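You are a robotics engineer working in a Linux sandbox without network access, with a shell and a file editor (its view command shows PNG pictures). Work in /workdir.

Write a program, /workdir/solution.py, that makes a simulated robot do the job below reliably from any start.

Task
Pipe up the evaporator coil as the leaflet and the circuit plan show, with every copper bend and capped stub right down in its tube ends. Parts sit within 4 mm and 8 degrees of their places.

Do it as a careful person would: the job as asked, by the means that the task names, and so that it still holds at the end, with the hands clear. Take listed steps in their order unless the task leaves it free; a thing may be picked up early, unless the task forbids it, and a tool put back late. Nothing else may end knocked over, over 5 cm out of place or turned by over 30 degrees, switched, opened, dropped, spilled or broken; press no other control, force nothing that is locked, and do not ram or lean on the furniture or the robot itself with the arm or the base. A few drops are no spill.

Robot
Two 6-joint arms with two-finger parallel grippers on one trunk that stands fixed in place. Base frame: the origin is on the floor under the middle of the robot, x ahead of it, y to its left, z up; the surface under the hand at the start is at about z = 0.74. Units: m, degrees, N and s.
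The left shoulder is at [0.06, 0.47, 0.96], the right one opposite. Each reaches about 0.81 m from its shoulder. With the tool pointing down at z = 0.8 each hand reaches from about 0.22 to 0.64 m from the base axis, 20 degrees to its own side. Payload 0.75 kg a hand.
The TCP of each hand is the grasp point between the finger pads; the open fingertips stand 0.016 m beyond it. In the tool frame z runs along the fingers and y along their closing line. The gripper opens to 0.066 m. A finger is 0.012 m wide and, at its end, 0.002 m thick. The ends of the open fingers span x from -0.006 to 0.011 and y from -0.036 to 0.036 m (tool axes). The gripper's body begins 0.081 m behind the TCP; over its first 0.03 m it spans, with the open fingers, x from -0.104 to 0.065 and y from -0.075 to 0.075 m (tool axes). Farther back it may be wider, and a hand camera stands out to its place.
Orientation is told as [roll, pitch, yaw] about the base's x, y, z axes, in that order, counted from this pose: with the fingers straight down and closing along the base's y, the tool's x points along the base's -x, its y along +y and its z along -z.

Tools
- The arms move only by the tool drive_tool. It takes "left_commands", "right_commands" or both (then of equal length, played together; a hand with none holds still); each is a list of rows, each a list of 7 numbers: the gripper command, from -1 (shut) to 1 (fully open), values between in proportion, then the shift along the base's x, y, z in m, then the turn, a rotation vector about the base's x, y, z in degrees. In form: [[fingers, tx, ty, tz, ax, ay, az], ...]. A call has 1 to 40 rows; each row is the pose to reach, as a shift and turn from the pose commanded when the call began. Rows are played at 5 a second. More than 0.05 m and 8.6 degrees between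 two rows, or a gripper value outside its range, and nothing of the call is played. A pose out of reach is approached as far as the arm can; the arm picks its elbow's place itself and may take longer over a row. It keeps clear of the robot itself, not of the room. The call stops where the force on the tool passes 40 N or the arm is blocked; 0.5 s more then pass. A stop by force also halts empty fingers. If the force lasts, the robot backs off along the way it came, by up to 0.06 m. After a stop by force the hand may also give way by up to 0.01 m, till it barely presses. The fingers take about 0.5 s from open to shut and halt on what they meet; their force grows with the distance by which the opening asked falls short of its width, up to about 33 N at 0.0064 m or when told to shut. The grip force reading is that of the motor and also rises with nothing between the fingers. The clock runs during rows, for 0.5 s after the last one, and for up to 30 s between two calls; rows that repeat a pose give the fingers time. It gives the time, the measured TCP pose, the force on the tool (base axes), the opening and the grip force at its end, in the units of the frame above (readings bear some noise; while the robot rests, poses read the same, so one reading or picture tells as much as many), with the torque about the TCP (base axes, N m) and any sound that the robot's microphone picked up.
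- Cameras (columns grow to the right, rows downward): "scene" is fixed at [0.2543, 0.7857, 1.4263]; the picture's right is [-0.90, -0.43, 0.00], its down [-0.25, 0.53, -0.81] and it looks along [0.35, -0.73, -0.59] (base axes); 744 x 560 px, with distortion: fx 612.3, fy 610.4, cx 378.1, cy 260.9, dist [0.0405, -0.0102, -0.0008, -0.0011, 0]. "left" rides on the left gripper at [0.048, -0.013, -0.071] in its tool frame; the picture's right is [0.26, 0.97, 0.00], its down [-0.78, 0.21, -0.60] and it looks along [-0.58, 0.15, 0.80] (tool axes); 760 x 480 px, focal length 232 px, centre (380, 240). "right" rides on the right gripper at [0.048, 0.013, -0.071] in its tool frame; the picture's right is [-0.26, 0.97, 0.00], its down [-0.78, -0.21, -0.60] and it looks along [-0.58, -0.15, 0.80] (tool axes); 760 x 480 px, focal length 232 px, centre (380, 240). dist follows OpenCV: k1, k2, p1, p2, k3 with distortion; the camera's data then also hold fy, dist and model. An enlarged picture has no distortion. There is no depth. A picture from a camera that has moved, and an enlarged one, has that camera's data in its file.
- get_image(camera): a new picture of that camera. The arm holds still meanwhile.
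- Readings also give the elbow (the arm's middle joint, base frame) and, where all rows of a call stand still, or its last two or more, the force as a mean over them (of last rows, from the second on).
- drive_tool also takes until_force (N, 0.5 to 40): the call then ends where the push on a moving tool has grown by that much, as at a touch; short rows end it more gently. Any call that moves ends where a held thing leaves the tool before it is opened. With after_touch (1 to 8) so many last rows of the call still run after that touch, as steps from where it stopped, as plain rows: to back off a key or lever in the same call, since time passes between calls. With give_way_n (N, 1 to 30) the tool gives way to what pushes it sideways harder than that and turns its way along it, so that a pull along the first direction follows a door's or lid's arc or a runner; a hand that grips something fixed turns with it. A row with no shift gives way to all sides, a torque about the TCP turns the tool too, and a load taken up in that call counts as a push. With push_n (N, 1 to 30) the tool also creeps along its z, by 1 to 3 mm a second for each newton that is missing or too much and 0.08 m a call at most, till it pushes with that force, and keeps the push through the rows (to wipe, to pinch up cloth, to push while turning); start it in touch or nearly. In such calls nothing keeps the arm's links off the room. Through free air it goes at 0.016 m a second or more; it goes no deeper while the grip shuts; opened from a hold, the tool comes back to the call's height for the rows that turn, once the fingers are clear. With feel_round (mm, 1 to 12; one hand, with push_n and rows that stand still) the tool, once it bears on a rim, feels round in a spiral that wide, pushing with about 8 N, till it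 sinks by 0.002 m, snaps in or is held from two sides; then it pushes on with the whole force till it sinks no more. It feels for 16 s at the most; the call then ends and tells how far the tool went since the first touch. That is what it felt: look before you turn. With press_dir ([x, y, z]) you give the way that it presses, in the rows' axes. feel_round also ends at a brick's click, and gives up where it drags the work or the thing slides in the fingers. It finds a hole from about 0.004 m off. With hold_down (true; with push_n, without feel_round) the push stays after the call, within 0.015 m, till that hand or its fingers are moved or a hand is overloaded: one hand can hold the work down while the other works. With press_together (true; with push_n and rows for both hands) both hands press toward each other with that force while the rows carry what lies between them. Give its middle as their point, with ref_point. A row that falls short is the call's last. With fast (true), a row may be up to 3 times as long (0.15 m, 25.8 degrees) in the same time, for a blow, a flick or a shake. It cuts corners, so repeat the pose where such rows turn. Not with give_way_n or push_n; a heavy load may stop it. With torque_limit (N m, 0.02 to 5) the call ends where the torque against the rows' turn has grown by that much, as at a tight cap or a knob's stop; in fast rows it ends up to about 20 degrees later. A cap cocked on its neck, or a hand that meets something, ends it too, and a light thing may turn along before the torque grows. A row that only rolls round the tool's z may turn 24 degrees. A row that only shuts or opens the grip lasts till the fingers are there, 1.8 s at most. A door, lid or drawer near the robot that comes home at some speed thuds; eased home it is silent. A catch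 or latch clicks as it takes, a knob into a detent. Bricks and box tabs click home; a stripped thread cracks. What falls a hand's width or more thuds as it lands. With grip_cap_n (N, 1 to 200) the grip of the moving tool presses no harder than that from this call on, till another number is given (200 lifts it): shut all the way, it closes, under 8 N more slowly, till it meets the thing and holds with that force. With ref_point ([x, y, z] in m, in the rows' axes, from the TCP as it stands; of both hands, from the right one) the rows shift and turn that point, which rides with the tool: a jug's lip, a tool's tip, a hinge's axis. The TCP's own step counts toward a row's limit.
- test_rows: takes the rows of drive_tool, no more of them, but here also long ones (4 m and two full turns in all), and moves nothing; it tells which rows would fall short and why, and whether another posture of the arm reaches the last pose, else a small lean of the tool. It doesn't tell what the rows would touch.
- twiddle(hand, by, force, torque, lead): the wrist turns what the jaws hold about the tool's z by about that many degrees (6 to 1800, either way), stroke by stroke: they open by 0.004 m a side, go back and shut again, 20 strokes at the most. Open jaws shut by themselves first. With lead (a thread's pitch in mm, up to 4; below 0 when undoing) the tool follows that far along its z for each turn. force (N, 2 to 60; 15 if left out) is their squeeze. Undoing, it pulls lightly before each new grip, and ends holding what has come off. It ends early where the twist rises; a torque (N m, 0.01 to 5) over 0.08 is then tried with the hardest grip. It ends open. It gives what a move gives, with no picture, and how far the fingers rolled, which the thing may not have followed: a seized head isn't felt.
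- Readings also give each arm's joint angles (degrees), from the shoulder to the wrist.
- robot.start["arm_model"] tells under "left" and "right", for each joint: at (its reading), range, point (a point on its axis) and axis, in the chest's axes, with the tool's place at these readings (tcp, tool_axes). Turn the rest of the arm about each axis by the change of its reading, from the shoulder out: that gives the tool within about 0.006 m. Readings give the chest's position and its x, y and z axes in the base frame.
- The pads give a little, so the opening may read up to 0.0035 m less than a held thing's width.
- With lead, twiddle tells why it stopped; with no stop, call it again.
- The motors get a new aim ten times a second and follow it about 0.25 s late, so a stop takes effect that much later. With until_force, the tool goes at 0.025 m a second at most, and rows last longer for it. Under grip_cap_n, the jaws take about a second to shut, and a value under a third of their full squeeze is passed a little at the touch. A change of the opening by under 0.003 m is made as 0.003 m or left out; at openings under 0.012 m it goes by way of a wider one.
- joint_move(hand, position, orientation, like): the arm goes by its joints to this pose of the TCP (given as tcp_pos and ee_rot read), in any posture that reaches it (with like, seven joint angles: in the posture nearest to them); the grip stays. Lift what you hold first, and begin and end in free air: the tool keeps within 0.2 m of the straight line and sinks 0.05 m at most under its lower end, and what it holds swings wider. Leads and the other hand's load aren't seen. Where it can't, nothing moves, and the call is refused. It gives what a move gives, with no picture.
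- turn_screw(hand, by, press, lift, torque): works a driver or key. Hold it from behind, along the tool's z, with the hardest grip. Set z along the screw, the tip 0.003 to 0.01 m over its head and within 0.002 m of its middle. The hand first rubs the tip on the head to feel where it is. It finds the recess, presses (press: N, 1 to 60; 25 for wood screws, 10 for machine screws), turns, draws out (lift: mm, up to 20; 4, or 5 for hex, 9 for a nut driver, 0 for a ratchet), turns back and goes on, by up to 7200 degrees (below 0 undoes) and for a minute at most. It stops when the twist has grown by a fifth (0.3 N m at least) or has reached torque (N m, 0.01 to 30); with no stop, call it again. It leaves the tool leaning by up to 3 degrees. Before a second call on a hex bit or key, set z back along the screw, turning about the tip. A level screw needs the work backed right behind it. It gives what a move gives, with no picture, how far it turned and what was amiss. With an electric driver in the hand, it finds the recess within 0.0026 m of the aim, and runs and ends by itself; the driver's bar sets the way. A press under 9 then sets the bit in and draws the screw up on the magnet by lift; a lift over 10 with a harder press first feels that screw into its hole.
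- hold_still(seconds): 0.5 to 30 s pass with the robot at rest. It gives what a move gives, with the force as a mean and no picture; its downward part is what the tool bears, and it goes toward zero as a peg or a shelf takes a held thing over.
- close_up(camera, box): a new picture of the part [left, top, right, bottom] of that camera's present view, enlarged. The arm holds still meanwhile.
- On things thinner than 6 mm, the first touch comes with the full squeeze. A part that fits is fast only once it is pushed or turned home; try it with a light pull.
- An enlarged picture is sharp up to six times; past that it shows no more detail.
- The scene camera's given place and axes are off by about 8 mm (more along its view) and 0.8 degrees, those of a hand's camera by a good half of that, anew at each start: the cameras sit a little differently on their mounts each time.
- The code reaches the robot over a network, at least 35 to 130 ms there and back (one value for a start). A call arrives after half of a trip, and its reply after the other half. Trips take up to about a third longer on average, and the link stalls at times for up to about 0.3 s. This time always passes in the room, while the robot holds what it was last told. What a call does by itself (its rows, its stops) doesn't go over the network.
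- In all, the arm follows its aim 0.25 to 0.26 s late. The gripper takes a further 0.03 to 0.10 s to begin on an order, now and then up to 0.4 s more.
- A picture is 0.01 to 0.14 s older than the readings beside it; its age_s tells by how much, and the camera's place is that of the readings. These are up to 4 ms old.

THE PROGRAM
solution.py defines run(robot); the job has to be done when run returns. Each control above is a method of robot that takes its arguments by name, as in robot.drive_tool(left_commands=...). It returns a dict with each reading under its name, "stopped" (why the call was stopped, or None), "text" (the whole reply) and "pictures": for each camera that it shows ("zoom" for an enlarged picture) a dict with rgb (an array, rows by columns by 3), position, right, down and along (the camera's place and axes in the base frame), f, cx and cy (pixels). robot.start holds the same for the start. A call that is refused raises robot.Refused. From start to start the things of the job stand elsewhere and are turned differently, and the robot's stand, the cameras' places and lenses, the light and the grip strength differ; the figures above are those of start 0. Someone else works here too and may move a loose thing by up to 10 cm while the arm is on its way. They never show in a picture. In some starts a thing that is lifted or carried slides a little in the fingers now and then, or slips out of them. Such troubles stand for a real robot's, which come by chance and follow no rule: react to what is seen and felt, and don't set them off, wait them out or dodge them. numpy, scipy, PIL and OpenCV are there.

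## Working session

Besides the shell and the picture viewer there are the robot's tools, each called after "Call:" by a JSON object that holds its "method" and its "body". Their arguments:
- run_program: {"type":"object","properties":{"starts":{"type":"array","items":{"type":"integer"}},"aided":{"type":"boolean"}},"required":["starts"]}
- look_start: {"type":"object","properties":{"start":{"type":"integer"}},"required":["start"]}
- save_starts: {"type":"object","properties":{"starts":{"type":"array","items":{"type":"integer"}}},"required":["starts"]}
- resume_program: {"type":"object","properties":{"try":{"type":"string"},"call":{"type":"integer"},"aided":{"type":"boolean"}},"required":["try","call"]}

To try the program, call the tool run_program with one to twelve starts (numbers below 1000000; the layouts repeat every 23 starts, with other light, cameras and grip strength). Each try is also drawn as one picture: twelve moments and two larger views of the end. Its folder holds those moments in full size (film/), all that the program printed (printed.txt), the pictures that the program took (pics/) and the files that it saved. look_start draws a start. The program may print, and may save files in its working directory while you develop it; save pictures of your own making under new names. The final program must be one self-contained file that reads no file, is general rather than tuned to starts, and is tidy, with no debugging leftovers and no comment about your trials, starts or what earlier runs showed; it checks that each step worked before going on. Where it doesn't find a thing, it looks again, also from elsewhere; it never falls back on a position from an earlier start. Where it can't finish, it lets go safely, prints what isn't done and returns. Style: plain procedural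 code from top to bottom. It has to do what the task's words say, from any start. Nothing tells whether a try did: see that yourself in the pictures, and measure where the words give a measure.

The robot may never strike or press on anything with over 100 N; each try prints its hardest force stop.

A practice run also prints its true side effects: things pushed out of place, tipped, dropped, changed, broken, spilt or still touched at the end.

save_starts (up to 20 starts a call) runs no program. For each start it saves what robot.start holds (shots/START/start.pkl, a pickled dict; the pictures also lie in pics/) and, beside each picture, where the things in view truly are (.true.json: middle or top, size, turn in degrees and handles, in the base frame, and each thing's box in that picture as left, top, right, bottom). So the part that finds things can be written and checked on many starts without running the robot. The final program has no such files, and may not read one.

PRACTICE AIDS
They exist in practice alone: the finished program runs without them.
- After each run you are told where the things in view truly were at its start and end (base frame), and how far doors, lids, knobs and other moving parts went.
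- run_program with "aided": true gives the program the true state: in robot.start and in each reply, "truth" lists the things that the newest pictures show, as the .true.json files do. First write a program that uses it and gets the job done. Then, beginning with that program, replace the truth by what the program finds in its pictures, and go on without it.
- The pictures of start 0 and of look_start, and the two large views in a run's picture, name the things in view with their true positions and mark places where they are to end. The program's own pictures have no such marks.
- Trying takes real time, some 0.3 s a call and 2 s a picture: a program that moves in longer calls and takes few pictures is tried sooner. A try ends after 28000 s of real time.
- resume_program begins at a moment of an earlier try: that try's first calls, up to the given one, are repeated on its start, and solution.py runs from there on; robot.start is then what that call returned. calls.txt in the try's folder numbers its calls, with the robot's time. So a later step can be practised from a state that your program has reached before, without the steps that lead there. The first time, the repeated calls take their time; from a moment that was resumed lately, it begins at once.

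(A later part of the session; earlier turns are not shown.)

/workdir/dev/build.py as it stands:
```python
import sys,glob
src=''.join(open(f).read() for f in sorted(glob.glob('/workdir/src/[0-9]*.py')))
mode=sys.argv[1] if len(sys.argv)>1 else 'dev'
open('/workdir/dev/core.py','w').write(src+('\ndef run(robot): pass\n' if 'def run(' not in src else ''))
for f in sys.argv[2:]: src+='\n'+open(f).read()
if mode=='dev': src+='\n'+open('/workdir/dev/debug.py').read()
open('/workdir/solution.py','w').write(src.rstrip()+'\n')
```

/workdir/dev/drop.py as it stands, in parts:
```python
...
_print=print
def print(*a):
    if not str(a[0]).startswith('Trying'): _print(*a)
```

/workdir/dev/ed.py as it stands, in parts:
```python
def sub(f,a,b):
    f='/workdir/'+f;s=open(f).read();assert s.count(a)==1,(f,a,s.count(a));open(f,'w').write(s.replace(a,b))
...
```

```bash
cd /workdir && cat src/80_handle.py src/90_run.py; cat dev/mocks.sh dev/lg.sh dev/ed.py; ls runs
```

```text
# ---------------------------------------------------------------- handling the parts

FAR = 0.725                 # beyond this distance from its shoulder a hand hardly reaches a bend
TIP = np.array([0.0045, 0, 0.012])          # the middle of the fingertips, 4 mm inside their end
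drawn_sides = set()


def sight(robot, hand, part):
    """Sees where the part is that the hand reaches for."""
    if holder():
        return measure(robot, part)
    views, block = [look(robot, hand)], part.get("block")
    if block:
        sigmas = spread(0.004, [0.6, 0.6, 1.5]), spread([0.01, 0.01, 0.003], [0.6, 0.6, 4])
        best_match(views, with_bends(block), [(block["T"], block["T"], sigma) for sigma in sigmas])
        sigma = spread(0.001, 1.5)
    elif tilt(part) < 0.05 and part["T"][2, 3] < TABLE + 0.004:
        sigma = spread([0.004, 0.004, 0.002], 0.5)
    else:
        views.append(overview(robot, middle(part)))
        sigma = spread(0.003, 2)
    result = best_match(views, [part], [(part["T"], shift(middle(part)), sigma)])
    if result["count"] < 0.45 * result["in_sight"] - 4:
        lose(part)
        raise Setback("a part isn't where it was")


def way_out(hand, T):
    """The clearest direction in which the open fingers leave the pose T."""
    angles = np.radians(np.arange(-75, 76, 15))
    ways = -about(1, angles)[:, :, 2] @ T[:3, :3].T
    path = shift(np.linspace(0.005, BACK, 8)[:, None, None] * ways) @ T
    room = clearance(hand, path.reshape(-1, 4, 4), surroundings(hand), arms[hand]["asked"]).reshape(8, -1)
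    return ways[np.argmin((ramp(room, 0.008, -0.008) ** 2).sum(0) + 0.2 * angles ** 2
                          + 0.05 * np.minimum(strain(hand, path[-1]), 200))]


def reach_for(robot, hand, part, grasp, opening):
    """Brings the tool to the pose grasp in the part's frame, watching the part on the way."""
    arms[hand]["asked"] = opening
    way = way_out(hand, part["T"] @ grasp)
    travel(robot, hand, [shift(BACK * way) @ part["T"] @ grasp])
    for away in (0.022, 0):
        sight(robot, hand, part)
        move(robot, hand, shift(away * way) @ part["T"] @ grasp, 0.005)
    sight(robot, hand, part)
    settle(robot, hand, part["T"] @ grasp, [0.002, 0.0015, 0.002])
    if norm(difference(tool(hand), part["T"] @ grasp)[:3]) > 0.006:
        raise Setback("the fingers don't get to the part")


def take_hold(robot, hand, part, grasp):
    arm = arms[hand]
    reach_for(robot, hand, part, grasp, width(part["kind"]) + GAP)
    set_fingers(robot, hand, SHUT)
    if not 0.006 < arm["opening"] < width(part["kind"]) + 0.003:
        if not holder():
            lose(part)
        raise Setback("the fingers missed the part")
    arms[OTHER[hand]]["holds"], arm["holds"] = None, part
    part["grip"] = inv(tool(hand)) @ part["T"]


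def let_go(robot, hand, opening):
    arms[hand]["holds"] = None
    set_fingers(robot, hand, opening)
    move(robot, hand, shift(BACK * way_out(hand, tool(hand))) @ tool(hand), 0.005)


def draw_near(robot, hand, block):
    """Draws a block a little nearer by the held bend, once, if its last bend is hardly within reach."""
    group, start = with_bends(block), tool(hand)
    reach = [norm((thing["T"][:3, 3] - apply(base(hand), shoulder(hand)))[:2]) for thing in group]
    if max(reach) < FAR or block["side"] != SIDE[hand] or block["side"] in drawn_sides:
        return
    along = -np.sign(block["T"][0, 1]) * unit(block["T"][:3, 1] * [1, 1, 0])
    others = np.vstack([apply(part["T"], beads(part["kind"])) for part in parts
                        if part is not arms[hand]["holds"] and not among(part, group)] + [UP])

    def is_clear(step):
        drawn, path = shift(step) @ block["T"], line(start, shift(step) @ start, 4)
        return (inside_box(others, drawn, BLOCK_BOX).min() > 0.014
                and inside_box(apply(drawn, SHAPES["block"][0]["edge"]), coil["T"], COIL_BOX).min() > 0.014
                and clearance(hand, path, surroundings(hand)).min() > 0.005)

    steps = [length * way for length in (0.038, 0.026) for way in about(2, np.radians([0, 10, -10, 20, -20])) @ along]
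    step = next(filter(is_clear, steps), None)
    if step is not None:
        drawn_sides.add(block["side"])
        move(robot, hand, shift(step) @ start, 0.002, touching=True)
        for thing in group:
            thing["T"] = shift(difference(tool(hand), start)[:3] * [1, 1, 0]) @ thing["T"]


def fetch(robot, kind, ends):
    """Takes hold of a part for these tube ends, and lifts it unless it is in them."""
    if last_seen or not candidates(kind, ends):
        find_parts(robot)
    for part in candidates(kind, ends):
        cost, hand, grasp = plan_pick(part, ends)
        if np.isfinite(cost):
            park(robot, OTHER[hand])
            take_hold(robot, hand, part, grasp)
            if "block" in part:
                draw_near(robot, hand, part.pop("block"))
            if not is_in(part, ends):
                move(robot, hand, raised(tool(hand), RISE), 0.003)
            return
    for part in candidates(kind, ends):
        lose(part)
    raise Setback(f"no {kind} part can be taken")


def set_down(robot, hand):
    """Lays the held part on a free spot of the table."""
    part = arms[hand]["holds"]
    T = alike("red", relay_spot(part)) @ pose(TOOL_DOWN, np.zeros(3))
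    T = raised(T, max(apply(part["grip"], beads(part["kind"]))[:, 2].max() + TUBE, 0.018))
    travel(robot, hand, raised(T[np.argsort(strain(hand, T))[:4]], RISE))
    move(robot, hand, raised(tool(hand), -RISE), 0.003, touching=True)
    let_go(robot, hand, WIDE)
    lose(part)


def hand_over(robot, part, ends):
    giver = holder()
    for _ in range(3):
        cost, held, grasp, place = plan_handover(giver, part, ends, inv(part["grip"])[None], np.zeros(1))
        if np.isfinite(cost):
            park(robot, OTHER[giver])
            travel(robot, giver, [place @ held])
            take_hold(robot, OTHER[giver], part, grasp)
            return let_go(robot, giver, width(part["kind"]) + GAP)
    set_down(robot, giver)
    raise Setback("the other hand can't take the part over")


def reachable(part, T):
    """Of the held part's poses like T, the one that its holder reaches best, or None."""
    costs = place_costs(holder(), part, T, inv(part["grip"])[None])[:, 0]
    return alike(part["kind"], T)[costs.argmin()] if np.isfinite(costs.min()) else None


def hover(robot, part, T):
    """Carries the held part over the pose T, and sees how it sits in the fingers."""
    hand = holder()
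    park(robot, OTHER[hand])
    travel(robot, hand, [raised(T, RISE) @ inv(part["grip"])])
    watch(robot, OTHER[hand], part, raised(T, DEPTH / 2))
    measure(robot, part)
    if not np.isfinite(place_costs(hand, part, T, inv(part["grip"])[None])[0, 0]):
        raise Setback("the part has slid too far in the fingers")


def stand_up(robot, part, T):
    """Stands the held stub on the table."""
    hand = holder()
    hover(robot, part, T)
    move(robot, hand, raised(T, 0.008) @ inv(part["grip"]), 0.004)
    measure(robot, part)
    move(robot, hand, T @ inv(part["grip"]), 0.002, touching=True)
    press(robot, hand, T @ inv(part["grip"]), 4)
    part["T"] = shift(np.r_[part["T"][:2, 3], TABLE])
    let_go(robot, hand, WIDE)


def bring(robot, kind, ends):
    """Gets a part into a hand that can seat it in these tube ends, and returns it."""
    for _ in range(5):
        if not holder():
            fetch(robot, kind, ends)
        part = arms[holder()]["holds"]
        if is_in(part, ends) or reachable(part, seat(ends)) is not None:
            return part
        spot = None if kind in SPAN else reachable(part, relay_spot(part))
        if spot is None:
            hand_over(robot, part, ends)
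        else:
            stand_up(robot, part, spot)
    raise Setback("no grasp gets the part to its place")


def lead_in(robot, part, ends):
    """Carries the held part over its tube ends and lowers its feet into them."""
    hand, home = holder(), reachable(part, seat(ends))
    hover(robot, part, home)
    for within in (0.0018, 0.002, 0.0025, 0.003):
        for height in (0.013, 0.006):
            move(robot, hand, raised(home, DEPTH + height) @ inv(part["grip"]), 0.004)
        measure(robot, part)
        if off_centre(part, ends) < within:
            break
    else:
        raise Setback("the part doesn't come over its tube ends")
    for height in (0.001, -0.003):
        move(robot, hand, raised(home, DEPTH + height) @ inv(part["grip"]), 0.002, touching=True)
    press(robot, hand, home @ inv(part["grip"]), 6)
    measure(robot, part, raised(home, DEPTH / 2))
    if not is_in(part, ends):
        raise Setback("the part missed its tube ends")


def upright(part, ends):
    """The pose right down in these tube ends that is nearest to the part's pose."""
    homes = alike(part["kind"], seat(ends))
    home = homes[norm(difference(homes, part["T"])[:, 3:]).argmin()]
    return home if part["kind"] in SPAN else home @ level(np.zeros(3), difference(part["T"], home)[5])


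def bear_down(robot, hand, goal, hardest):
    """Presses harder step by step, unless the tool slides past the goal or aside, and then eases off."""
    for force in [*np.linspace(8, hardest, 4), hardest]:
        press(robot, hand, goal, force)
        off = difference(tool(hand), goal)
        if off[2] < -0.0025 or norm(off[:2]) > 0.006:
            break
    press(robot, hand, tool(hand), 0)


def push_home(robot, part, ends):
    """Pushes the held part down, a little harder each time, till it is seen to be right down and upright."""
    for hardest, enough in ((20, DEPTH), (23, DEPTH / 2), (26, 0)):
        bear_down(robot, holder(), upright(part, ends) @ inv(part["grip"]), hardest)
        measure(robot, part, upright(part, ends))
        if not is_in(part, ends):
            raise Setback("the part came out of its tube ends")
        if is_down(part, ends) or enough < min(depth_in(part, ends), DEPTH):
            break
    if depth_in(part, ends) < 0.004:
        raise Setback("the part doesn't go in")


def tamp(robot, part, ends):
    """Presses on the part's top with the fingertips, harder than a grip can without sliding."""
    axes = Rotation.from_quat(rng.normal(size=(8000, 4))).as_matrix()
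    axes = axes[axes[:, 2, 2] < -0.5]
    touches, home = pose(axes, top(part["kind"]) + 0.004 * UP - axes @ TIP), upright(part, ends)
    askew = 5 * (1 - axes[:, 1, 1] ** 2 if part["kind"] in SPAN else axes[:, 2, 1] ** 2)
    costs = {hand: askew + pose_costs(hand, part, home @ touches) for hand in SIDE}
    hand = min(SIDE, key=lambda hand: costs[hand].min())
    if np.isfinite(costs[hand].min()):
        touch = touches[costs[hand].argmin()]
        park(robot, OTHER[hand])
        reach_for(robot, hand, part, raised(touch, 0.004), 0.007)
        move(robot, hand, part["T"] @ touch, 0.002, touching=True)
        bear_down(robot, hand, home @ raised(touch, -0.002), 32)
        move(robot, hand, raised(tool(hand), 0.025), 0.005)


def back_out(robot, ends):
    """Gets both hands away from whatever they are close to. A part that is fast in these tube ends stays."""
    for hand in sorted(SIDE, key=lambda hand: hand == holder()):
        part = arms[hand]["holds"]
        if clearance(hand, tool(hand), surroundings(hand), load=part) > 0.012:
            continue
        if part is None or depth_in(part, ends) > DEPTH / 2:
            let_go(robot, hand, max(arms[hand]["asked"], width("red") + GAP / 2))
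        else:
            move(robot, hand, raised(tool(hand), 0.025), 0.004)


# ---------------------------------------------------------------- the whole job

def inspect(robot, part, ends):
    """Measures a part that stands in these tube ends, with both hands placed to see it well."""
    for hand in SIDE:
        watch(robot, hand, part, part["T"])
    measure(robot, part, upright(part, ends))


def install(robot, kind, ends, slack):
    """Gets a part into these tube ends, lets go of it and checks that it is right down."""
    part = next((part for part in candidates(kind, ends) if is_in(part, ends) and not holder()), None)
    if part:
        inspect(robot, part, ends)
    if not part or not is_down(part, ends, slack):
        part = bring(robot, kind, ends)
        if is_in(part, ends):
            watch(robot, OTHER[holder()], part, part["T"])
            measure(robot, part, upright(part, ends))
        else:
            lead_in(robot, part, ends)
        push_home(robot, part, ends)
        let_go(robot, holder(), width(kind) + GAP)
        measure(robot, part, upright(part, ends))
    if is_in(part, ends) and depth_in(part, ends) < DEPTH - 0.0015 * slack:
        tamp(robot, part, ends)
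        inspect(robot, part, ends)
    if not is_down(part, ends, slack):
        raise Setback("the part isn't right down yet")
    part["ends"] = ends


def pipe_up(robot):
    """Works through the plan in its order, trying each step again after a setback."""
    setbacks = 0
    while to_do():
        kind, ends = to_do()[0]
        try:
            if setbacks:
                back_out(robot, ends)
            install(robot, kind, ends, slack=1.25 if setbacks < 2 else 1.8)
            setbacks = 0
            unlucky.clear()
        except (Setback, robot.Refused) as trouble:
            setbacks += 1
            unlucky.extend(tool(hand) for hand in SIDE)
            if setbacks > 12:
                raise
            print(f"Trying again: {trouble}.")


def check_over(robot):
    """Looks at all the parts once more. One that is no longer right down counts as not done."""
    views = []
    for hand, side in SIDE.items():
        half = apply(coil["T"], [0, 0.1 * side, 0.01])
        park(robot, OTHER[hand])
        if new_vantage(robot, hand, half, 0.22, 0.3, []):
            views.append(look(robot, hand, half, 0.22))
        park(robot, hand)
        views.append(overview(robot, half, 0.25))
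    for part in landmarks()[1:]:
        result = match([dict(view) for view in views], [part], part["T"], spread(0.002, 2))
        if result["share"] < 0.6 or not is_down(part, part["ends"], 1.9):
            del part["ends"]


def clear_hands(robot):
    """Lets go safely of what is still held, and takes both hands away."""
    if to_do():
        back_out(robot, to_do()[0][1])
    if holder():
        set_down(robot, holder())
    for hand in SIDE:
        park(robot, hand)


def run(robot):
    set_up(robot)
    try:
        find_coil(robot)
        for hand in SIDE:
            park(robot, OTHER[hand])
            learn_arm(robot, hand)
        find_parts(robot)
        pipe_up(robot)
        check_over(robot)
        pipe_up(robot)
    except (Setback, robot.Refused) as trouble:
        print(f"Giving up: {trouble}.")
    try:
        clear_hands(robot)
    except (Setback, robot.Refused) as trouble:
        print(f"The hands aren't clear: {trouble}.")
    for kind, ends in to_do():
        print(f"Not done: the {kind} part in the tube ends {ends}.")
#!/bin/bash
# mocks.sh seed layouts...
export OMP_NUM_THREADS=1; s=$1; shift
printf "%s\n" "$@" | xargs -P2 -I{} sh -c "python3 /workdir/dev/mock.py {} $s > /tmp/o{} 2>&1"
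for k in "$@"; do grep -v released /tmp/o$k | cut -c1-200 | awk '/COLLISION/{if(n++>3)next}1' | tail -${N:-14} | tr '\n' '|'; echo " handovers $(grep -c 'fingers.* 0.0 F' /tmp/mock$k/log.txt)-14"; done
#!/bin/bash
# lg.sh run pattern [width] [from to]
for d in /workdir/runs/$1; do echo "== $(basename $d)"; grep -E "$2" $d/log.txt | awk -v a=${4:-0} -v b=${5:-99999} '{c=substr($2,2)+0; if(c>=a&&c<=b)print}' | sed -E 's/^\[[0-9]+ //; s/ t[0-9]+ r[0-9]+\]//; s/ +/ /g; s/\[ /[/g; s/ \]/]/g; s/ cpu [0-9.]+//; s/\. / /g; s/\.\]/]/g; s/,//g' | cut -c1-${3:-150}; done
def sub(f,a,b):
    f='/workdir/'+f;s=open(f).read();assert s.count(a)==1,(f,a,s.count(a));open(f,'w').write(s.replace(a,b))
def between(f,a,b,new):
    """replaces from the start of a up to (not including) b; b=None: to the end"""
    f='/workdir/'+f;s=open(f).read();assert s.count(a)==1,(f,a,s.count(a));i=s.index(a);j=len(s) if b is None else s.index(b,i+1);open(f,'w').write(s[:i]+new+s[j:])
001_start0
012_start0
012_start1
012_start5
012_start9
013_start31
013_start55
013_start79
013_start95
```

```bash
cd /workdir && python3 - <<'E'
import sys; sys.path.insert(0,'dev')
from ed import *
sub('dev/drop.py','''def print(*a):
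    if not str(a[0]).startswith('Trying'): _print(*a)''','''def print(*a,**kw):
    if not str(a[0]).startswith('Trying'): _print(*a,**kw)''')
E
cat dev/mock.py | head -150; python3 dev/build.py dev && N=6 dev/mocks.sh 1 9 10
```

```text
"""usage: mock.py layout [seed]  - runs solution.py against a kinematic stand-in"""
import sys,os,pickle,json,runpy,time,importlib.util
import numpy as np,cv2
from scipy.spatial.transform import Rotation
spec=importlib.util.spec_from_file_location('W','/workdir/dev/core.py');W=importlib.util.module_from_spec(spec);spec.loader.exec_module(W)
st=int(sys.argv[1]);seed=int(sys.argv[2]) if len(sys.argv)>2 else 0;rng=np.random.default_rng(seed*100+st)
S=pickle.load(open(f'/workdir/shots/{st}/start.pkl','rb'))
COILS={0:(.565,-.028,-.4),1:(.595,-.075,-.5),2:(.572,.06,-2.5),3:(.522,-.042,-5),4:(.552,.054,-2.5),5:(.554,.106,7.5),6:(.612,-.058,1),7:(.595,-.061,2.5),8:(.581,-.101,-4.5),9:(.554,-.088,-8),10:(.551,-.135,-7),11:(.547,-.054,-10.5)}
c=COILS[st];W.coil['T']=W.level([c[0],c[1],W.MOUTH],np.radians(c[2]))
tr={}
for cam in('scene','left','right'):
    for t in json.load(open(f'/workdir/shots/{st}/pics/000_{cam}.true.json'))['things']: tr[tuple(t['centre'])]=t
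for side in(1,-1):
    b=sorted([t for t in tr.values() if ('return bend' in t['name'] or 'crossover' in t['name']) and t['centre'][1]*side>0],key=lambda t:-t['centre'][0])[0]
    B=dict(kind='block',T=W.level([*b['centre'][:2],.74],np.radians(b['yaw']))@W.shift([0,-.125,0]));W.blocks.append(B)
    for k,kind in enumerate(['short']*5 if side>0 else ['short']*3+['long']*2): W.parts.append(dict(kind=kind,T=B['T']@W.BLOCK_SLOTS[k+1]))
    kind='red' if side>0 else 'blue';L=[t['centre'][:2] for t in tr.values() if kind in t['name'] and 'stub' in t['name']]
    for p in (L+[[.3,.3*side],[.25,.4*side]])[:2]: W.parts.append(dict(kind=kind,T=W.shift([*p,.74])))
if seed:
    M=W.motion(np.r_[rng.uniform(-.025,.025,2),0,0,0,rng.uniform(-.06,.06)],np.array([.55,0,0]))
    for t in W.things(): t['T']=M@t['T']
class Refused(Exception): pass
COL=dict(copper=(170,85,40),red=(200,35,30),blue=(40,80,190),wood=(215,165,100),yellow=(235,190,45),brass=(150,120,50))
class Robot:
    Refused=Refused
    def __init__(s):
        s.start=S;W.set_up(s);s.t=0;s.minclear=1;s.pics=0
        for h,a in W.arms.items(): a['errors']=rng.normal(size=24)*W.ERROR_SIGMA*.6*(np.arange(24)>=6)
        s.scene=W.motion(rng.normal(size=6)*W.spread(.005,.4),W.cameras['scene']['T'][:3,3])@W.cameras['scene']['T']
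    def reply(s,**k):
        r=dict(time=s.t,stopped=None,text='',pictures={},**k)
        for h,a in W.arms.items():
            T=W.motion(rng.normal(size=6)*W.spread(.00015,.05),W.forward(h,a['q'])[0][:3,3])@W.forward(h,a['q'])[0]
            r.update({h+'_tcp_pos':T[:3,3].round(4),h+'_ee_rot':Rotation.from_matrix(T[:3,:3]@W.TOOL_DOWN).as_euler('xyz',degrees=True),h+'_opening':a['opening'],h+'_wrist_force':[0,0,0],h+'_grip_force':30.})
        return r
    def drive_tool(s,left_commands=None,right_commands=None,**kw):
        lost=None
        for h,rows in(('left',left_commands),('right',right_commands)):
            if rows is None: continue
            rows=np.array(rows);a=W.arms[h];C=a['command'];d=np.diff(np.r_[np.zeros((1,7)),rows],axis=0);o=W.arms[W.OTHER[h]]
            if len(rows)>40 or W.norm(d[:,1:4]).max()>.05 or W.norm(d[:,4:]).max()>8.6 or np.abs(rows[:,0]).max()>1: raise Refused(str(d))
            for row in rows:
                a['command']=W.motion(np.r_[row[1:4],np.radians(row[4:])],C[:3,3])@C;qc=W.backward(h,a['command'])
                a['q']=np.clip(a['q'],qc+W.lag(h,qc,1),qc+W.lag(h,qc,-1));s.t+=.2
                want=.033*(row[0]+1);T=W.tool(h)
                if a['holds'] is not None and want>W.width(a['holds']['kind']):
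                    p=a['holds'];a['holds']=None
                    if o['holds'] is p: p['grip']=W.inv(W.tool(W.OTHER[h]))@p['T']
                    else:
                        F=W.apply(W.inv(W.coil['T'])@p['T'],W.feet(p['kind']));G=W.GRID.reshape(-1,3);near=G[W.norm(F[:,None]-G).argmin(1)]
                        print('released',p['kind'],((F-near)*1e3).round(1).tolist())
                        if W.norm((F-near)[:,:2]).max()<.002: p['T']=W.seat([divmod(k,8) for k in W.norm(F[:,None]-G).argmin(1)])
                if a['holds'] is None and want<.005:
                    for p in W.parts:
                        X=W.apply(W.inv(T)@p['T'],W.beads(p['kind']))
                        if W.norm((X-[.003,0,.006])*[1,1,.7]).min()<.0095: a['holds']=p;p['grip']=W.inv(T)@p['T'];p['grips']=dict(p.get('grips',{}),**{h:p['grip']})
                a['opening']=want if a['holds'] is None else W.width(a['holds']['kind'])-.002
                p=a['holds']
                if p is not None and o['holds'] is not p:
                    old=p['T'];p['T']=T@p['grip']
                    if max(old[2,3],p['T'][2,3])<W.MOUTH-.002 and W.inside_box(old[:3,3],W.coil['T'],W.COIL_BOX)<.02 and old[2,3]>.85:
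                        p['T']=old.copy();p['T'][2,3]=max((T@p['grip'])[2,3],W.MOUTH-W.DEPTH);a['q']=W.joints(h,p['T']@W.inv(p['grip']));T=W.tool(h)
                    for B in W.blocks:
                        if W.inside_box(old[:3,3],B['T'],W.BLOCK_BOX)<0 and W.inside_box(p['T'][:3,3],B['T'],W.BLOCK_BOX)<0:
                            for t in [t for t in W.parts if t is not p and W.inside_box(t['T'][:3,3],B['T'],W.BLOCK_BOX)<0]+[B]: t['T']=W.shift((p['T']-old)[:3,3]*[1,1,0])@t['T']
                    if DROP and p['T'][2,3]>.9 and rng.random()<DROP:
                        a['holds']=None;a['opening']=0;lost='the held thing left the tool';x=rng.uniform([.27,-.3],[.42,.3])
                        p['T']=W.level([*x,.74+W.TUBE],rng.uniform(0,7))@W.pose(W.about(0,np.pi/2-(0 if p['kind'] in W.SPAN else .115)),np.zeros(3));print('DROP',p['kind'],x)
                a['asked']=a['opening']
                cl=W.clearance(h,T,W.obstacles(min(W.parts,key=lambda p:W.norm(W.apply(p['T'],W.beads(p['kind']))-T[:3,3]).min()),(W.OTHER[h],W.tool(W.OTHER[h]))),a['opening'])
                if cl<-.001: print('COLLISION',h,round(cl,4),T[:3,3].round(3),'t',round(s.t))
                if lost: break
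        s.t+=.6;return dict(s.reply(),stopped=lost)
    def hold_still(s,seconds): s.t+=seconds;return s.reply()
    def render(s,cam,f,cx,cy):
        T=s.scene if cam=='scene' else W.tool(cam)@W.mount(cam);H,Wd=S['pictures'][cam]['rgb'].shape[:2];k=2;s.pics+=1
        v=dict(T=T,f=f*k,centre=np.array([cx,cy])*k-.5,arms=np.zeros((H*k,Wd*k),np.uint8))
        im=np.empty((H*k,Wd*k,3),np.uint8);im[:]=(125,142,160)
        def draw(ts):
            B=[(t,b) for t in ts for b in W.SHAPES[t['kind']]];lab=W.paint(v,B)
            im[lab>0]=np.array([(0,0,0)]+[COL[b['colour']] for _,b in B],np.uint8)[lab[lab>0]]
        low=[t for t in W.blocks+W.parts if t['T'][2,3]<.83];draw(low)
        g=np.linspace(0,1,9);X=np.stack(np.meshgrid(g,g,[0,1]),-1).reshape(-1,3)*np.subtract(W.COIL_BOX[1],W.COIL_BOX[0])+W.COIL_BOX[0]
        u,z=W.project(v,W.apply(W.coil['T'],X))
        if (z>.02).any(): cv2.fillConvexPoly(im,cv2.convexHull(u[z>.02].astype(np.int32)),(85,97,105))
        draw([t for t in low if not W.behind_coil(T[:3,3],t['T'][None,:3,3]+[0,0,.02])[0] and t['kind']!='block'])
        draw([W.coil]+[t for t in W.parts if t['T'][2,3]>=.83])
        for h in W.SIDE:
            C,r=W.arm_balls(h,W.tool(h),W.arms[h]['opening']);u,z=W.project(v,C)
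            for a,b,d in zip(u,r,z):
                if d>.035 and np.abs(a).max()<1e4 and(h!=cam or b<.0105): cv2.circle(im,(int(a[0]),int(a[1])),int(b*f*k/d),(38,36,35),-1)
        im=cv2.resize(im,(Wd,H),interpolation=cv2.INTER_AREA)/W.cameras[cam]['gain']
        return dict(rgb=(im+rng.normal(0,1.5,im.shape)).clip(0,255).astype(np.uint8),f=f,cx=cx,cy=cy)
    def get_image(s,camera):
        p=S['pictures'][camera];return dict(pictures={camera:s.render(camera,p['f'],p['cx'],p['cy'])})
    def close_up(s,camera,box):
        p=S['pictures'][camera];k=p['rgb'].shape[1]/(box[2]-box[0]);return dict(pictures=dict(zoom=s.render(camera,p['f']*k,(p['cx']-box[0])*k,(p['cy']-box[1])*k)))
DROP=float(os.environ.get('DROP',0))
d=f'/tmp/mock{st}';os.system(f'rm -rf {d};mkdir -p {d}');os.chdir(d);R=Robot();t=time.time()
runpy.run_path('/workdir/solution.py')['run'](R)
ok=sum(any(p['kind']==k and W.norm(p['T'][:3,3]-W.seat(e)[:3,3])<.002 for p in W.parts) for k,e in W.PLAN)
print('MOCK',st,seed,'seated',ok,'sim',round(R.t),'pics',R.pics,'real',round(time.time()-t))
MOCK 9 1 seated 14 sim 1107 pics 291 real 98| handovers 16-14
MOCK 10 1 seated 14 sim 1115 pics 291 real 100| handovers 16-14
```

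```bash
cd /workdir && rm -rf runs/012_* && python3 dev/build.py dev dev/drop.py && N=8 dev/mocks.sh 2 0 4; df -h /workdir | tail -1
```

```text
COLLISION right -0.0013 [ 0.53 -0.11  0.93] t 726|COLLISION right -0.0034 [ 0.53 -0.11  0.93] t 726|COLLISION right -0.0049 [ 0.53 -0.11  0.93] t 727|COLLISION right -0.0057 [ 0.53 -0.1   0.93] t 727|MOCK 0 2 seated 13 sim 1582 pics 408 real 132| handovers 14-14
COLLISION right -0.0011 [0.51 0.04 0.94] t 673|COLLISION right -0.0019 [0.51 0.04 0.94] t 673|COLLISION right -0.0029 [0.51 0.04 0.94] t 673|COLLISION right -0.0038 [0.51 0.04 0.94] t 673|MOCK 4 2 seated 14 sim 1464 pics 409 real 121| handovers 14-14
/dev/vda        252G  3.3G   78G   4% /
```

Call:
{"method": "run_program", "body": {"starts": [23,48,74,27], "aided": true}}

```text
start 23: the program ran to its end; ended at 5877 s after 2447 calls; force stops 0; side effects: ec stub0 on the floor; picture: runs/014_start23/film.png
truly, at the start (base frame, m): short return bend middle [0.483, 0.272, 0.776], turned -84.0 degrees; short return bend middle [0.533, 0.277, 0.776], turned -84.0 degrees; short return bend middle [0.583, 0.282, 0.776], turned -84.0 degrees; short return bend middle [0.633, 0.287, 0.776], turned -84.0 degrees; short return bend middle [0.682, 0.293, 0.776], turned -84.0 degrees; red inlet stub middle [0.364, 0.354, 0.771], turned 62.0 degrees; red inlet stub middle [0.324, 0.131, 0.771], turned -39.0 degrees; short return bend middle [0.462, -0.356, 0.776], turned -90.0 degrees; short return bend middle [0.512, -0.356, 0.776], turned -90.0 degrees; short return bend middle [0.562, -0.356, 0.776], turned -90.0 degrees; long crossover bend middle [0.612, -0.356, 0.782], turned -90.0 degrees; long crossover bend middle [0.662, -0.357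, 0.782], turned -90.0 degrees; blue outlet stub middle [0.333, -0.183, 0.771], turned 46.0 degrees; blue outlet stub middle [0.481, -0.45, 0.771], turned -138.0 degrees; drilled bend block middle [0.558, 0.28, 0.75], turned -84.0 degrees; drilled bend block middle [0.537, -0.356, 0.75], turned -90.0 degrees
truly, at the end (base frame, m): short return bend middle [0.605, 0.072, 0.882], turned -91.0 degrees; short return bend middle [0.603, -0.128, 0.881], turned 90.0 degrees; short return bend middle [0.527, -0.202, 0.881], turned 0.0 degrees; short return bend middle [0.58, -0.003, 0.881], turned -1.0 degrees; short return bend middle [0.506, 0.073, 0.881], turned -90.0 degrees; red inlet stub middle [0.504, -0.052, 0.884], turned 174.0 degrees; short return bend middle [0.579, -0.054, 0.882], turned 179.0 degrees; short return bend middle [0.582, 0.147, 0.881], turned -1.0 degrees; short return bend middle [0.528, -0.102, 0.881], turned 180.0 degrees; long crossover bend middle [0.531, 0.023, 0.887], turned -136.0 degrees; long crossover bend middle [0.577, -0.178, 0.887], turned -46.0 degrees; blue outlet stub middle [0.557, 0.097, 0.884], turned -133.0 degrees; blue outlet stub middle [0.503, -0.152, 0.884], turned 91.0 degrees; drilled bend block middle [0.535, -0.355, 0.75], turned -91.0 degrees; drilled bend block middle [0.552, 0.281, 0.75], turned -100.0 degrees
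Giving up: no red part can be taken.
Not done: the red part in the tube ends [(2, 0)].

start 48: the program ran to its end; ended at 1659 s after 775 calls; force stops 0; side effects: none; picture: runs/014_start48/film.png
truly, at the start (base frame, m): short return bend middle [0.552, 0.376, 0.776], turned -99.0 degrees; short return bend middle [0.602, 0.368, 0.776], turned -99.0 degrees; short return bend middle [0.651, 0.36, 0.776], turned -99.0 degrees; short return bend middle [0.7, 0.352, 0.776], turned -99.0 degrees; short return bend middle [0.75, 0.343, 0.776], turned -99.0 degrees; red inlet stub middle [0.38, 0.456, 0.771], turned -91.0 degrees; red inlet stub middle [0.386, 0.388, 0.771], turned -155.0 degrees; short return bend middle [0.532, -0.298, 0.776], turned -88.0 degrees; short return bend middle [0.582, -0.296, 0.776], turned -88.0 degrees; short return bend middle [0.632, -0.294, 0.776], turned -88.0 degrees; long crossover bend middle [0.682, -0.292, 0.782], turned -88.0 degrees; long crossover bend middle [0.732, -0.29, 0.782], turned -88.0 degrees; blue outlet stub middle [0.347, -0.153, 0.771], turned -138.0 degrees; blue outlet stub middle [0.336, -0.322, 0.771], turned 156.0 degrees; drilled bend block middle [0.607, -0.295, 0.75], turned -88.0 degrees
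truly, at the end (base frame, m): short return bend middle [0.625, 0.158, 0.881], turned -91.0 degrees; short return bend middle [0.525, 0.162, 0.882], turned 87.0 degrees; short return bend middle [0.596, 0.034, 0.881], turned 178.0 degrees; short return bend middle [0.769, 0.291, 0.756], turned 86.0 degrees; short return bend middle [0.603, 0.234, 0.881], turned 177.0 degrees; red inlet stub middle [0.38, 0.456, 0.771], turned -91.0 degrees; red inlet stub middle [0.386, 0.388, 0.771], turned -155.0 degrees; short return bend middle [0.618, -0.041, 0.881], turned -92.0 degrees; short return bend middle [0.597, 0.085, 0.881], turned -3.0 degrees; short return bend middle [0.544, -0.014, 0.881], turned 178.0 degrees; long crossover bend middle [0.682, -0.292, 0.782], turned -88.0 degrees; long crossover bend middle [0.732, -0.29, 0.782], turned -88.0 degrees; blue outlet stub middle [0.347, -0.153, 0.771], turned -138.0 degrees
Giving up: no short part can be taken.
Not done: the short part in the tube ends [(1, 7), (2, 7)].
Not done: the long part in the tube ends [(1, 2), (2, 3)].
Not done: the long part in the tube ends [(1, 6), (0, 7)].
Not done: the blue part in the tube ends [(1, 1)].
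Not done: the blue part in the tube ends [(2, 6)].
Not done: the red part in the tube ends [(2, 4)].
Not done: the red part in the tube ends [(2, 0)].

start 74: the program ran to its end; ended at 1772 s after 1059 calls; force stops 0; side effects: none; picture: runs/014_start74/film.png
truly, at the start (base frame, m): short return bend middle [0.469, 0.445, 0.776], turned -63.0 degrees; short return bend middle [0.513, 0.468, 0.776], turned -63.0 degrees; short return bend middle [0.558, 0.491, 0.776], turned -63.0 degrees; short return bend middle [0.602, 0.514, 0.776], turned -63.0 degrees; short return bend middle [0.646, 0.537, 0.776], turned -63.0 degrees; red inlet stub middle [0.334, 0.313, 0.771], turned -74.0 degrees; red inlet stub middle [0.301, 0.381, 0.771], turned 142.0 degrees; short return bend middle [0.497, -0.198, 0.776], turned -80.0 degrees; short return bend middle [0.547, -0.19, 0.776], turned -80.0 degrees; short return bend middle [0.596, -0.181, 0.776], turned -80.0 degrees; long crossover bend middle [0.645, -0.173, 0.782], turned -80.0 degrees; long crossover bend middle [0.694, -0.164, 0.782], turned -80.0 degrees; blue outlet stub middle [0.417, -0.201, 0.771], turned -90.0 degrees; blue outlet stub middle [0.543, -0.327, 0.771], turned -74.0 degrees; drilled bend block middle [0.571, -0.185, 0.75], turned -80.0 degrees
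truly, at the end (base frame, m): short return bend middle [0.577, 0.23, 0.883], turned -82.0 degrees; short return bend middle [0.48, 0.218, 0.881], turned 98.0 degrees; short return bend middle [0.571, 0.103, 0.881], turned 8.0 degrees; short return bend middle [0.314, -0.024, 0.746], turned 38.0 degrees; short return bend middle [0.647, 0.537, 0.776], turned -62.0 degrees; red inlet stub middle [0.334, 0.313, 0.771], turned -74.0 degrees; red inlet stub middle [0.301, 0.381, 0.771], turned 142.0 degrees; short return bend middle [0.605, 0.032, 0.881], turned -83.0 degrees; short return bend middle [0.543, -0.181, 0.776], turned -83.0 degrees; short return bend middle [0.593, -0.175, 0.776], turned -83.0 degrees; long crossover bend middle [0.643, -0.169, 0.782], turned -83.0 degrees; long crossover bend middle [0.692, -0.163, 0.782], turned -83.0 degrees; blue outlet stub middle [0.415, -0.201, 0.771], turned -91.0 degrees; blue outlet stub middle [0.543, -0.327, 0.771], turned -74.0 degrees; drilled bend block middle [0.536, 0.479, 0.75], turned -62.0 degrees
Giving up: the part doesn't go in.
Not done: the short part in the tube ends [(0, 3), (1, 3)].
Not done: the short part in the tube ends [(0, 0), (1, 0)].
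Not done: the short part in the tube ends [(1, 5), (2, 5)].
Not done: the short part in the tube ends [(1, 7), (2, 7)].
Not done: the long part in the tube ends [(1, 2), (2, 3)].
Not done: the long part in the tube ends [(1, 6), (0, 7)].
Not done: the blue part in the tube ends [(1, 1)].
Not done: the blue part in the tube ends [(2, 6)].
Not done: the red part in the tube ends [(2, 4)].
Not done: the red part in the tube ends [(2, 0)].

start 27: the program ran to its end; ended at 2193 s after 1162 calls; force stops 1, the hardest at 43 N; side effects: none; picture: runs/014_start27/film.png
truly, at the start (base frame, m): short return bend middle [0.549, 0.365, 0.776], turned -94.0 degrees; short return bend middle [0.599, 0.362, 0.776], turned -94.0 degrees; short return bend middle [0.649, 0.358, 0.776], turned -94.0 degrees; short return bend middle [0.698, 0.354, 0.776], turned -94.0 degrees; short return bend middle [0.748, 0.351, 0.776], turned -94.0 degrees; red inlet stub middle [0.334, 0.396, 0.771], turned -64.0 degrees; red inlet stub middle [0.403, 0.23, 0.771], turned -179.0 degrees; short return bend middle [0.458, -0.269, 0.776], turned -92.0 degrees; short return bend middle [0.508, -0.271, 0.776], turned -92.0 degrees; short return bend middle [0.558, -0.273, 0.776], turned -92.0 degrees; long crossover bend middle [0.608, -0.274, 0.782], turned -92.0 degrees; long crossover bend middle [0.658, -0.276, 0.782], turned -92.0 degrees; blue outlet stub middle [0.412, -0.17, 0.771], turned -5.0 degrees; blue outlet stub middle [0.318, -0.325, 0.771], turned -93.0 degrees; drilled bend block middle [0.533, -0.272, 0.75], turned -92.0 degrees
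truly, at the end (base frame, m): short return bend middle [0.616, 0.148, 0.881], turned -95.0 degrees; short return bend middle [0.516, 0.155, 0.881], turned -94.0 degrees; short return bend middle [0.583, 0.025, 0.882], turned 175.0 degrees; short return bend middle [0.586, 0.075, 0.881], turned 176.0 degrees; short return bend middle [0.596, 0.225, 0.881], turned 176.0 degrees; red inlet stub middle [0.521, 0.23, 0.884], turned 69.0 degrees; red inlet stub middle [0.508, 0.029, 0.884], turned 84.0 degrees; short return bend middle [0.602, -0.052, 0.881], turned -94.0 degrees; short return bend middle [0.529, -0.023, 0.882], turned 176.0 degrees; short return bend middle [0.523, -0.121, 0.881], turned 176.0 degrees; long crossover bend middle [0.574, -0.1, 0.887], turned 131.0 degrees; long crossover bend middle [0.537, 0.104, 0.887], turned -138.0 degrees; blue outlet stub middle [0.567, 0.177, 0.884], turned 54.0 degrees; blue outlet stub middle [0.502, -0.069, 0.884], turned 89.0 degrees; drilled bend block middle [0.531, -0.272, 0.75], turned -92.0 degrees
```

```bash
cd /workdir && dev/lg.sh "014_start*" "DROPPED|MOVED|DONE|SETBACK in install|STOP|FOUND|SETDOWN|DRAW|TAMP" 95 | sed -E 's/SETBACK in install/SB/' | sed -E 's/(FOUND [0-9]+ missing \[[^]]*\]).*/\1/; s/TRUE.*//' | tr '\n' '|' | sed 's/==/\n==/g'
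```

```text
== 014_start23|c53 FOUND 14 missing []|c62 DRAW set() [552 279 741] [529 643 597 551 507]|c66 DROPPED short [560 137 932]|c67 SB a part slipped out of the fingers|c86 FOUND 14 missing []|c158 DONE 1 short z 0.4 tilt 3.6 |c164 SB a part isn't where it was|c227 FOUND 13 missing ['short']|c243 DROPPED short [425 206 844]|c244 SB a part slipped out of the fingers|c321 FOUND 13 missing ['short']|c370 DONE 2 short z 0.2 tilt 0.3 |c370 MOVED block [29.55 -11.84 0]|c375 SB a part isn't where it was|c390 FOUND 14 missing []|c431 DONE 3 short z 0.5 tilt 1.1 |c431 MOVED block [-0.69 -61.54 0]|c436 SB a part isn't where it was|c445 FOUND 14 missing []|c453 DRAW set() [539 -357 740] [485 607 558 509 460]|c456 DROPPED short [448 -360 957]|c457 SB a part slipped out of the fingers|c466 FOUND 14 missing []|c510 DONE 4 short z 0.5 tilt 1.5 |c510 MOVED block [47.23 -18.39 -0]|c517 SB a part isn't where it was|c532 FOUND 14 missing []|c548 DROPPED short [511 237 904]|c549 SB a part slipped out of the fingers|c624 FOUND 13 missing ['short']|c694 DONE 5 short z 0.3 tilt 0.3 |c706 DRAW set() [538 -357 740] [484 607 558 509]|c708 DROPPED short [513 -358 775]|c709 SB a part slipped out of the fingers|c731 FOUND 14 missing []|c793 DONE 6 short z -0.1 tilt 0.2 |c793 MOVED block [-57 -28.15 0]|c798 SB a part isn't where it was|c860 FOUND 13 missing ['short']|c868 DRAW set() [537 -356 740] [484 606 557]|c872 DROPPED short [545 -247 949]|c873 SB a part slipped out of the fingers|c945 FOUND 14 missing ['short']|c991 DONE 7 short z 0.5 tilt 0.7 |c1046 FOUND 14 missing ['short']|c1046 SB no short part can be taken|c1104 FOUND 14 missing ['short']|c1104 SB no short part can be taken|c1158 FOUND 14 missing ['short']|c1158 SB no short part can be taken|c1190 FOUND 15 missing []|c1190 SB no short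 part can be taken|c1235 FOUND 15 missing []|c1249 DROPPED short [273 33 840]|c1250 SB a part slipped out of the fingers|c1258 FOUND 15 missing []|c1326 DONE 8 short z 0.6 tilt 0.5 |c1326 MOVED long [-62.05 -46.34 0]|c1332 SB a part isn't where it was|c1332 FOUND 14 missing []|c1339 DRAW set() [537 -357 741] [483 605]|c1341 DROPPED long [612 -356 762]|c1375 DONE 9 long z 0.5 tilt 0.4 |c1385 DRAW set() [538 -356 741] [484]|c1392 SB the part has slid too far in the fingers|c1398 DROPPED long [338 -58 966]|c1399 SB a part slipped out of the fingers|c1408 FOUND 14 missing []|c1474 DONE 10 long z 0.9 tilt 1.5 |c1486 DROPPED blue [396 -116 955]|c1487 SB a part slipped out of the fingers|c1498 FOUND 14 missing []|c1576 TAMP|c1582 DONE 11 blue z 0.2 tilt 1.3 |c1582 MOVED blue [-3.35 54.6 -0]|c1587 SB a part isn't where it was|c1596 FOUND 14 missing []|c1606 DROPPED blue [449 -455 867]|c1607 SB a part slipped out of the fingers|c1615 FOUND 14 missing []|c1670 DONE 12 blue z 1.3 tilt 0.7 |c1670 MOVED red [-14.98 -38.42 0]|c1683 DROPPED red [320 128 767]|c1684 SB a part slipped out of the fingers|c1696 FOUND 14 missing []|c1742 DONE 13 red z 0.5 tilt 1.5 |c1757 DROPPED red [392 301 939]|c1758 SB a part slipped out of the fingers|c1829 FOUND 13 missing ['red']|c1829 SB no red part can be taken|c1883 FOUND 13 missing ['red']|c1883 SB no red part can be taken|c1940 FOUND 13 missing ['red']|c1940 SB no red part can be taken|c1994 FOUND 13 missing ['red']|c1994 SB no red part can be taken|c2050 FOUND 13 missing ['red']|c2050 SB no red part can be taken|c2106 FOUND 13 missing ['red']|c2106 SB no red part can be taken|c2163 FOUND 13 missing ['red']|c2163 SB no red part can be taken|c2221 FOUND 13 missing ['red']|c2221 SB no red part can be taken|c2274 FOUND 13 missing ['red']|c2274 SB no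 red part can be taken|c2331 FOUND 13 missing ['red']|c2331 SB no red part can be taken|c2390 FOUND 13 missing ['red']|c2390 SB no red part can be taken|c2445 FOUND 13 missing ['red']|c2445 SB no red part can be taken|
== 014_start27|c54 FOUND 14 missing []|c64 DRAW set() [639 365 742] [576 700 650 601 551]|c67 DROPPED short [550 369 879]|c68 SB a part slipped out of the fingers|c78 FOUND 14 missing []|c124 DONE 1 short z 0.5 tilt 0.4 |c135 DRAW set() [544 -265 741] [518 634 587 541 496]|c137 DROPPED short [468 -263 750]|c169 SB the part came out of its tube ends|c173 drive_tool STOP time: 352.5 | left_tcp_pos: [0.3447 0.4696 1.0947] | left_ee_rot: [0.1 -25|c174 SB the right arm was stopped: stopped in row 7 (right hand): the force on |c181 SB the part has slid too far in the fingers|c243 DONE 2 short z 0.4 tilt 0.4 |c254 DRAW set() [639 365 741] [577 701 651 602]|c283 DONE 3 short z 0.1 tilt 0.7 |c283 MOVED block [-84.45 -18.85 -0]|c288 SB a part isn't where it was|c297 FOUND 14 missing []|c306 DRAW set() [639 365 740] [577 701 651]|c310 DROPPED short [559 97 955]|c311 SB a part slipped out of the fingers|c351 FOUND 14 missing []|c401 DONE 4 short z 0.2 tilt 0.3 |c412 DRAW set() [639 365 741] [577 701]|c414 DROPPED short [715 360 757]|c447 DONE 5 short z 0.4 tilt 1.4 |c459 DRAW set() [642 369 739] [579]|c462 DROPPED short [725 365 967]|c463 SB a part slipped out of the fingers|c494 FOUND 14 missing []|c540 DONE 6 short z 0.2 tilt 0.3 |c540 MOVED block [-49.02 -73.7 -0]|c545 SB a part isn't where it was|c554 FOUND 14 missing []|c562 DRAW set() [544 -265 741] [519 635 588 542]|c595 DONE 7 short z 0.6 tilt 3.0 |c607 DRAW set() [544 -266 741] [519 635 588]|c610 DROPPED short [533 -246 849]|c611 SB a part slipped out of the fingers|c619 FOUND 14 missing []|c667 DONE 8 short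 z 0.6 tilt 1.0 |c667 MOVED block [50.02 9.03 0]|c677 DRAW set() [594 -269 741] [565 682]|c679 DROPPED long [668 -272 756]|c713 DONE 9 long z 0.5 tilt 1.7 |c719 SB a part isn't where it was|c727 FOUND 14 missing []|c734 DRAW set() [544 -266 741] [519]|c737 DROPPED long [624 -268 876]|c738 SB a part slipped out of the fingers|c802 FOUND 14 missing []|c807 SB a part isn't where it was|c815 FOUND 14 missing []|c886 DONE 10 long z 0.6 tilt 0.7 |c886 MOVED blue [19.25 -62.94 -0]|c890 SB a part isn't where it was|c899 FOUND 14 missing []|c912 DROPPED blue [424 -161 741]|c945 DONE 11 blue z 0.4 tilt 0.2 |c989 DONE 12 blue z 0.5 tilt 1.3 |c989 MOVED red [-23.73 36.61 -0]|c995 SB a part isn't where it was|c1004 FOUND 14 missing []|c1014 DROPPED red [415 240 756]|c1075 TAMP|c1081 DONE 13 red z 0.2 tilt 2.3 |c1094 DROPPED red [408 367 829]|c1095 SB a part slipped out of the fingers|c1103 FOUND 14 missing []|c1148 DONE 14 red z 1.4 tilt 1.4 |
== 014_start48|c57 FOUND 14 missing []|c66 DRAW set() [629 386 741] [573 698 648 598 548]|c105 DONE 1 short z 0.1 tilt 0.7 |c116 DRAW set() [608 -273 740] [571 693 644 595 547]|c118 DROPPED short [532 -277 749]|c158 DONE 2 short z 0.3 tilt 1.0 |c168 DRAW set() [629 386 740] [573 698 648 598]|c171 DROPPED short [511 193 936]|c172 SB a part slipped out of the fingers|c197 FOUND 15 missing []|c263 DONE 3 short z 0.9 tilt 1.8 |c271 SB a part isn't where it was|c271 FOUND 14 missing []|c282 DRAW set() [629 386 740] [573 698 648]|c284 DROPPED short [653 382 758]|c317 DONE 4 short z 0.4 tilt 0.7 |c327 DRAW set() [629 386 741] [573 698]|c329 DROPPED short [701 374 783]|c330 SB a part slipped out of the fingers|c363 FOUND 14 missing []|c372 DRAW set() [608 -273 740] [571 692 644 595]|c422 DONE 5 short z 0.7 tilt 1.0 |c432 DRAW set() [632 384 745] [577]|c434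 DROPPED short [757 365 780]|c435 SB a part slipped out of the fingers|c450 FOUND 14 missing []|c458 DRAW set() [631 392 740] [575]|c491 DONE 6 short z 0.2 tilt 0.7 |c491 MOVED short [-60.21 59 0]|c499 SB a part isn't where it was|c508 FOUND 14 missing []|c522 DROPPED short [760 389 882]|c523 SB a part slipped out of the fingers|c588 FOUND 13 missing ['short']|c596 DRAW set() [608 -273 740] [571 692 644]|c604 SB the part has slid too far in the fingers|c659 DONE 7 short z 0.5 tilt 0.2 |c684 FOUND 14 missing []|c684 SB no short part can be taken|c692 FOUND 14 missing []|c692 SB no short part can be taken|c699 FOUND 14 missing []|c699 SB no short part can be taken|c706 FOUND 14 missing []|c706 SB no short part can be taken|c714 FOUND 14 missing []|c714 SB no short part can be taken|c721 FOUND 14 missing []|c721 SB no short part can be taken|c728 FOUND 14 missing []|c728 SB no short part can be taken|c735 FOUND 14 missing []|c735 SB no short part can be taken|c742 FOUND 14 missing []|c742 SB no short part can be taken|c751 FOUND 14 missing []|c751 SB no short part can be taken|c758 FOUND 14 missing []|c758 SB no short part can be taken|c765 FOUND 14 missing []|c765 SB no short part can be taken|c773 FOUND 14 missing []|c773 SB no short part can be taken|
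== 014_start74|c50 FOUND 14 missing []|c50 MOVED block [-40.32 7.96 0]|c60 DRAW set() [520 478 741] [476 591 544 499 454]|c63 DROPPED short [456 446 855]|c64 SB a part slipped out of the fingers|c72 FOUND 14 missing []|c154 DONE 1 short z 0.3 tilt 0.3 |c154 MOVED block [32.81 32.71 0]|c167 DRAW set() [550 -178 741] [595 711 664 618 572]|c171 DROPPED short [478 -103 887]|c172 SB a part slipped out of the fingers|c181 FOUND 14 missing []|c248 DONE 2 short z 0.4 tilt 0.7 |c248 MOVED block [-37.77 16.53 0]|c259 DRAW set() [521 477 741] [477 592 545 499]|c262 DROPPED short [477 430 891]|c263 SB a part slipped out of the fingers|c278 FOUND 14 missing []|c290 SB no clear way for the left arm|c299 SB the part has slid too far in the fingers|c371 DONE 3 short z 0.3 tilt 1.3 |c381 DRAW set() [520 478 741] [477 591 545]|c383 DROPPED short [544 489 763]|c384 SB a part slipped out of the fingers|c393 FOUND 14 missing []|c401 DRAW set() [520 478 741] [476 591 544]|c433 DONE 4 short z 0.3 tilt 0.4 |c443 DRAW set() [520 477 741] [476 591]|c446 DROPPED short [567 511 864]|c447 SB a part slipped out of the fingers|c464 FOUND 14 missing []|c527 SB the part doesn't go in|c574 SB the part doesn't go in|c621 SB the part doesn't go in|c673 SB the part doesn't go in|c720 SB the part doesn't go in|c767 SB the part doesn't go in|c814 SB the part doesn't go in|c861 SB the part doesn't go in|c908 SB the part doesn't go in|c955 SB the part doesn't go in|c1002 SB the part doesn't go in|c1049 SB the part doesn't go in|c1055 SETDOWN|
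```

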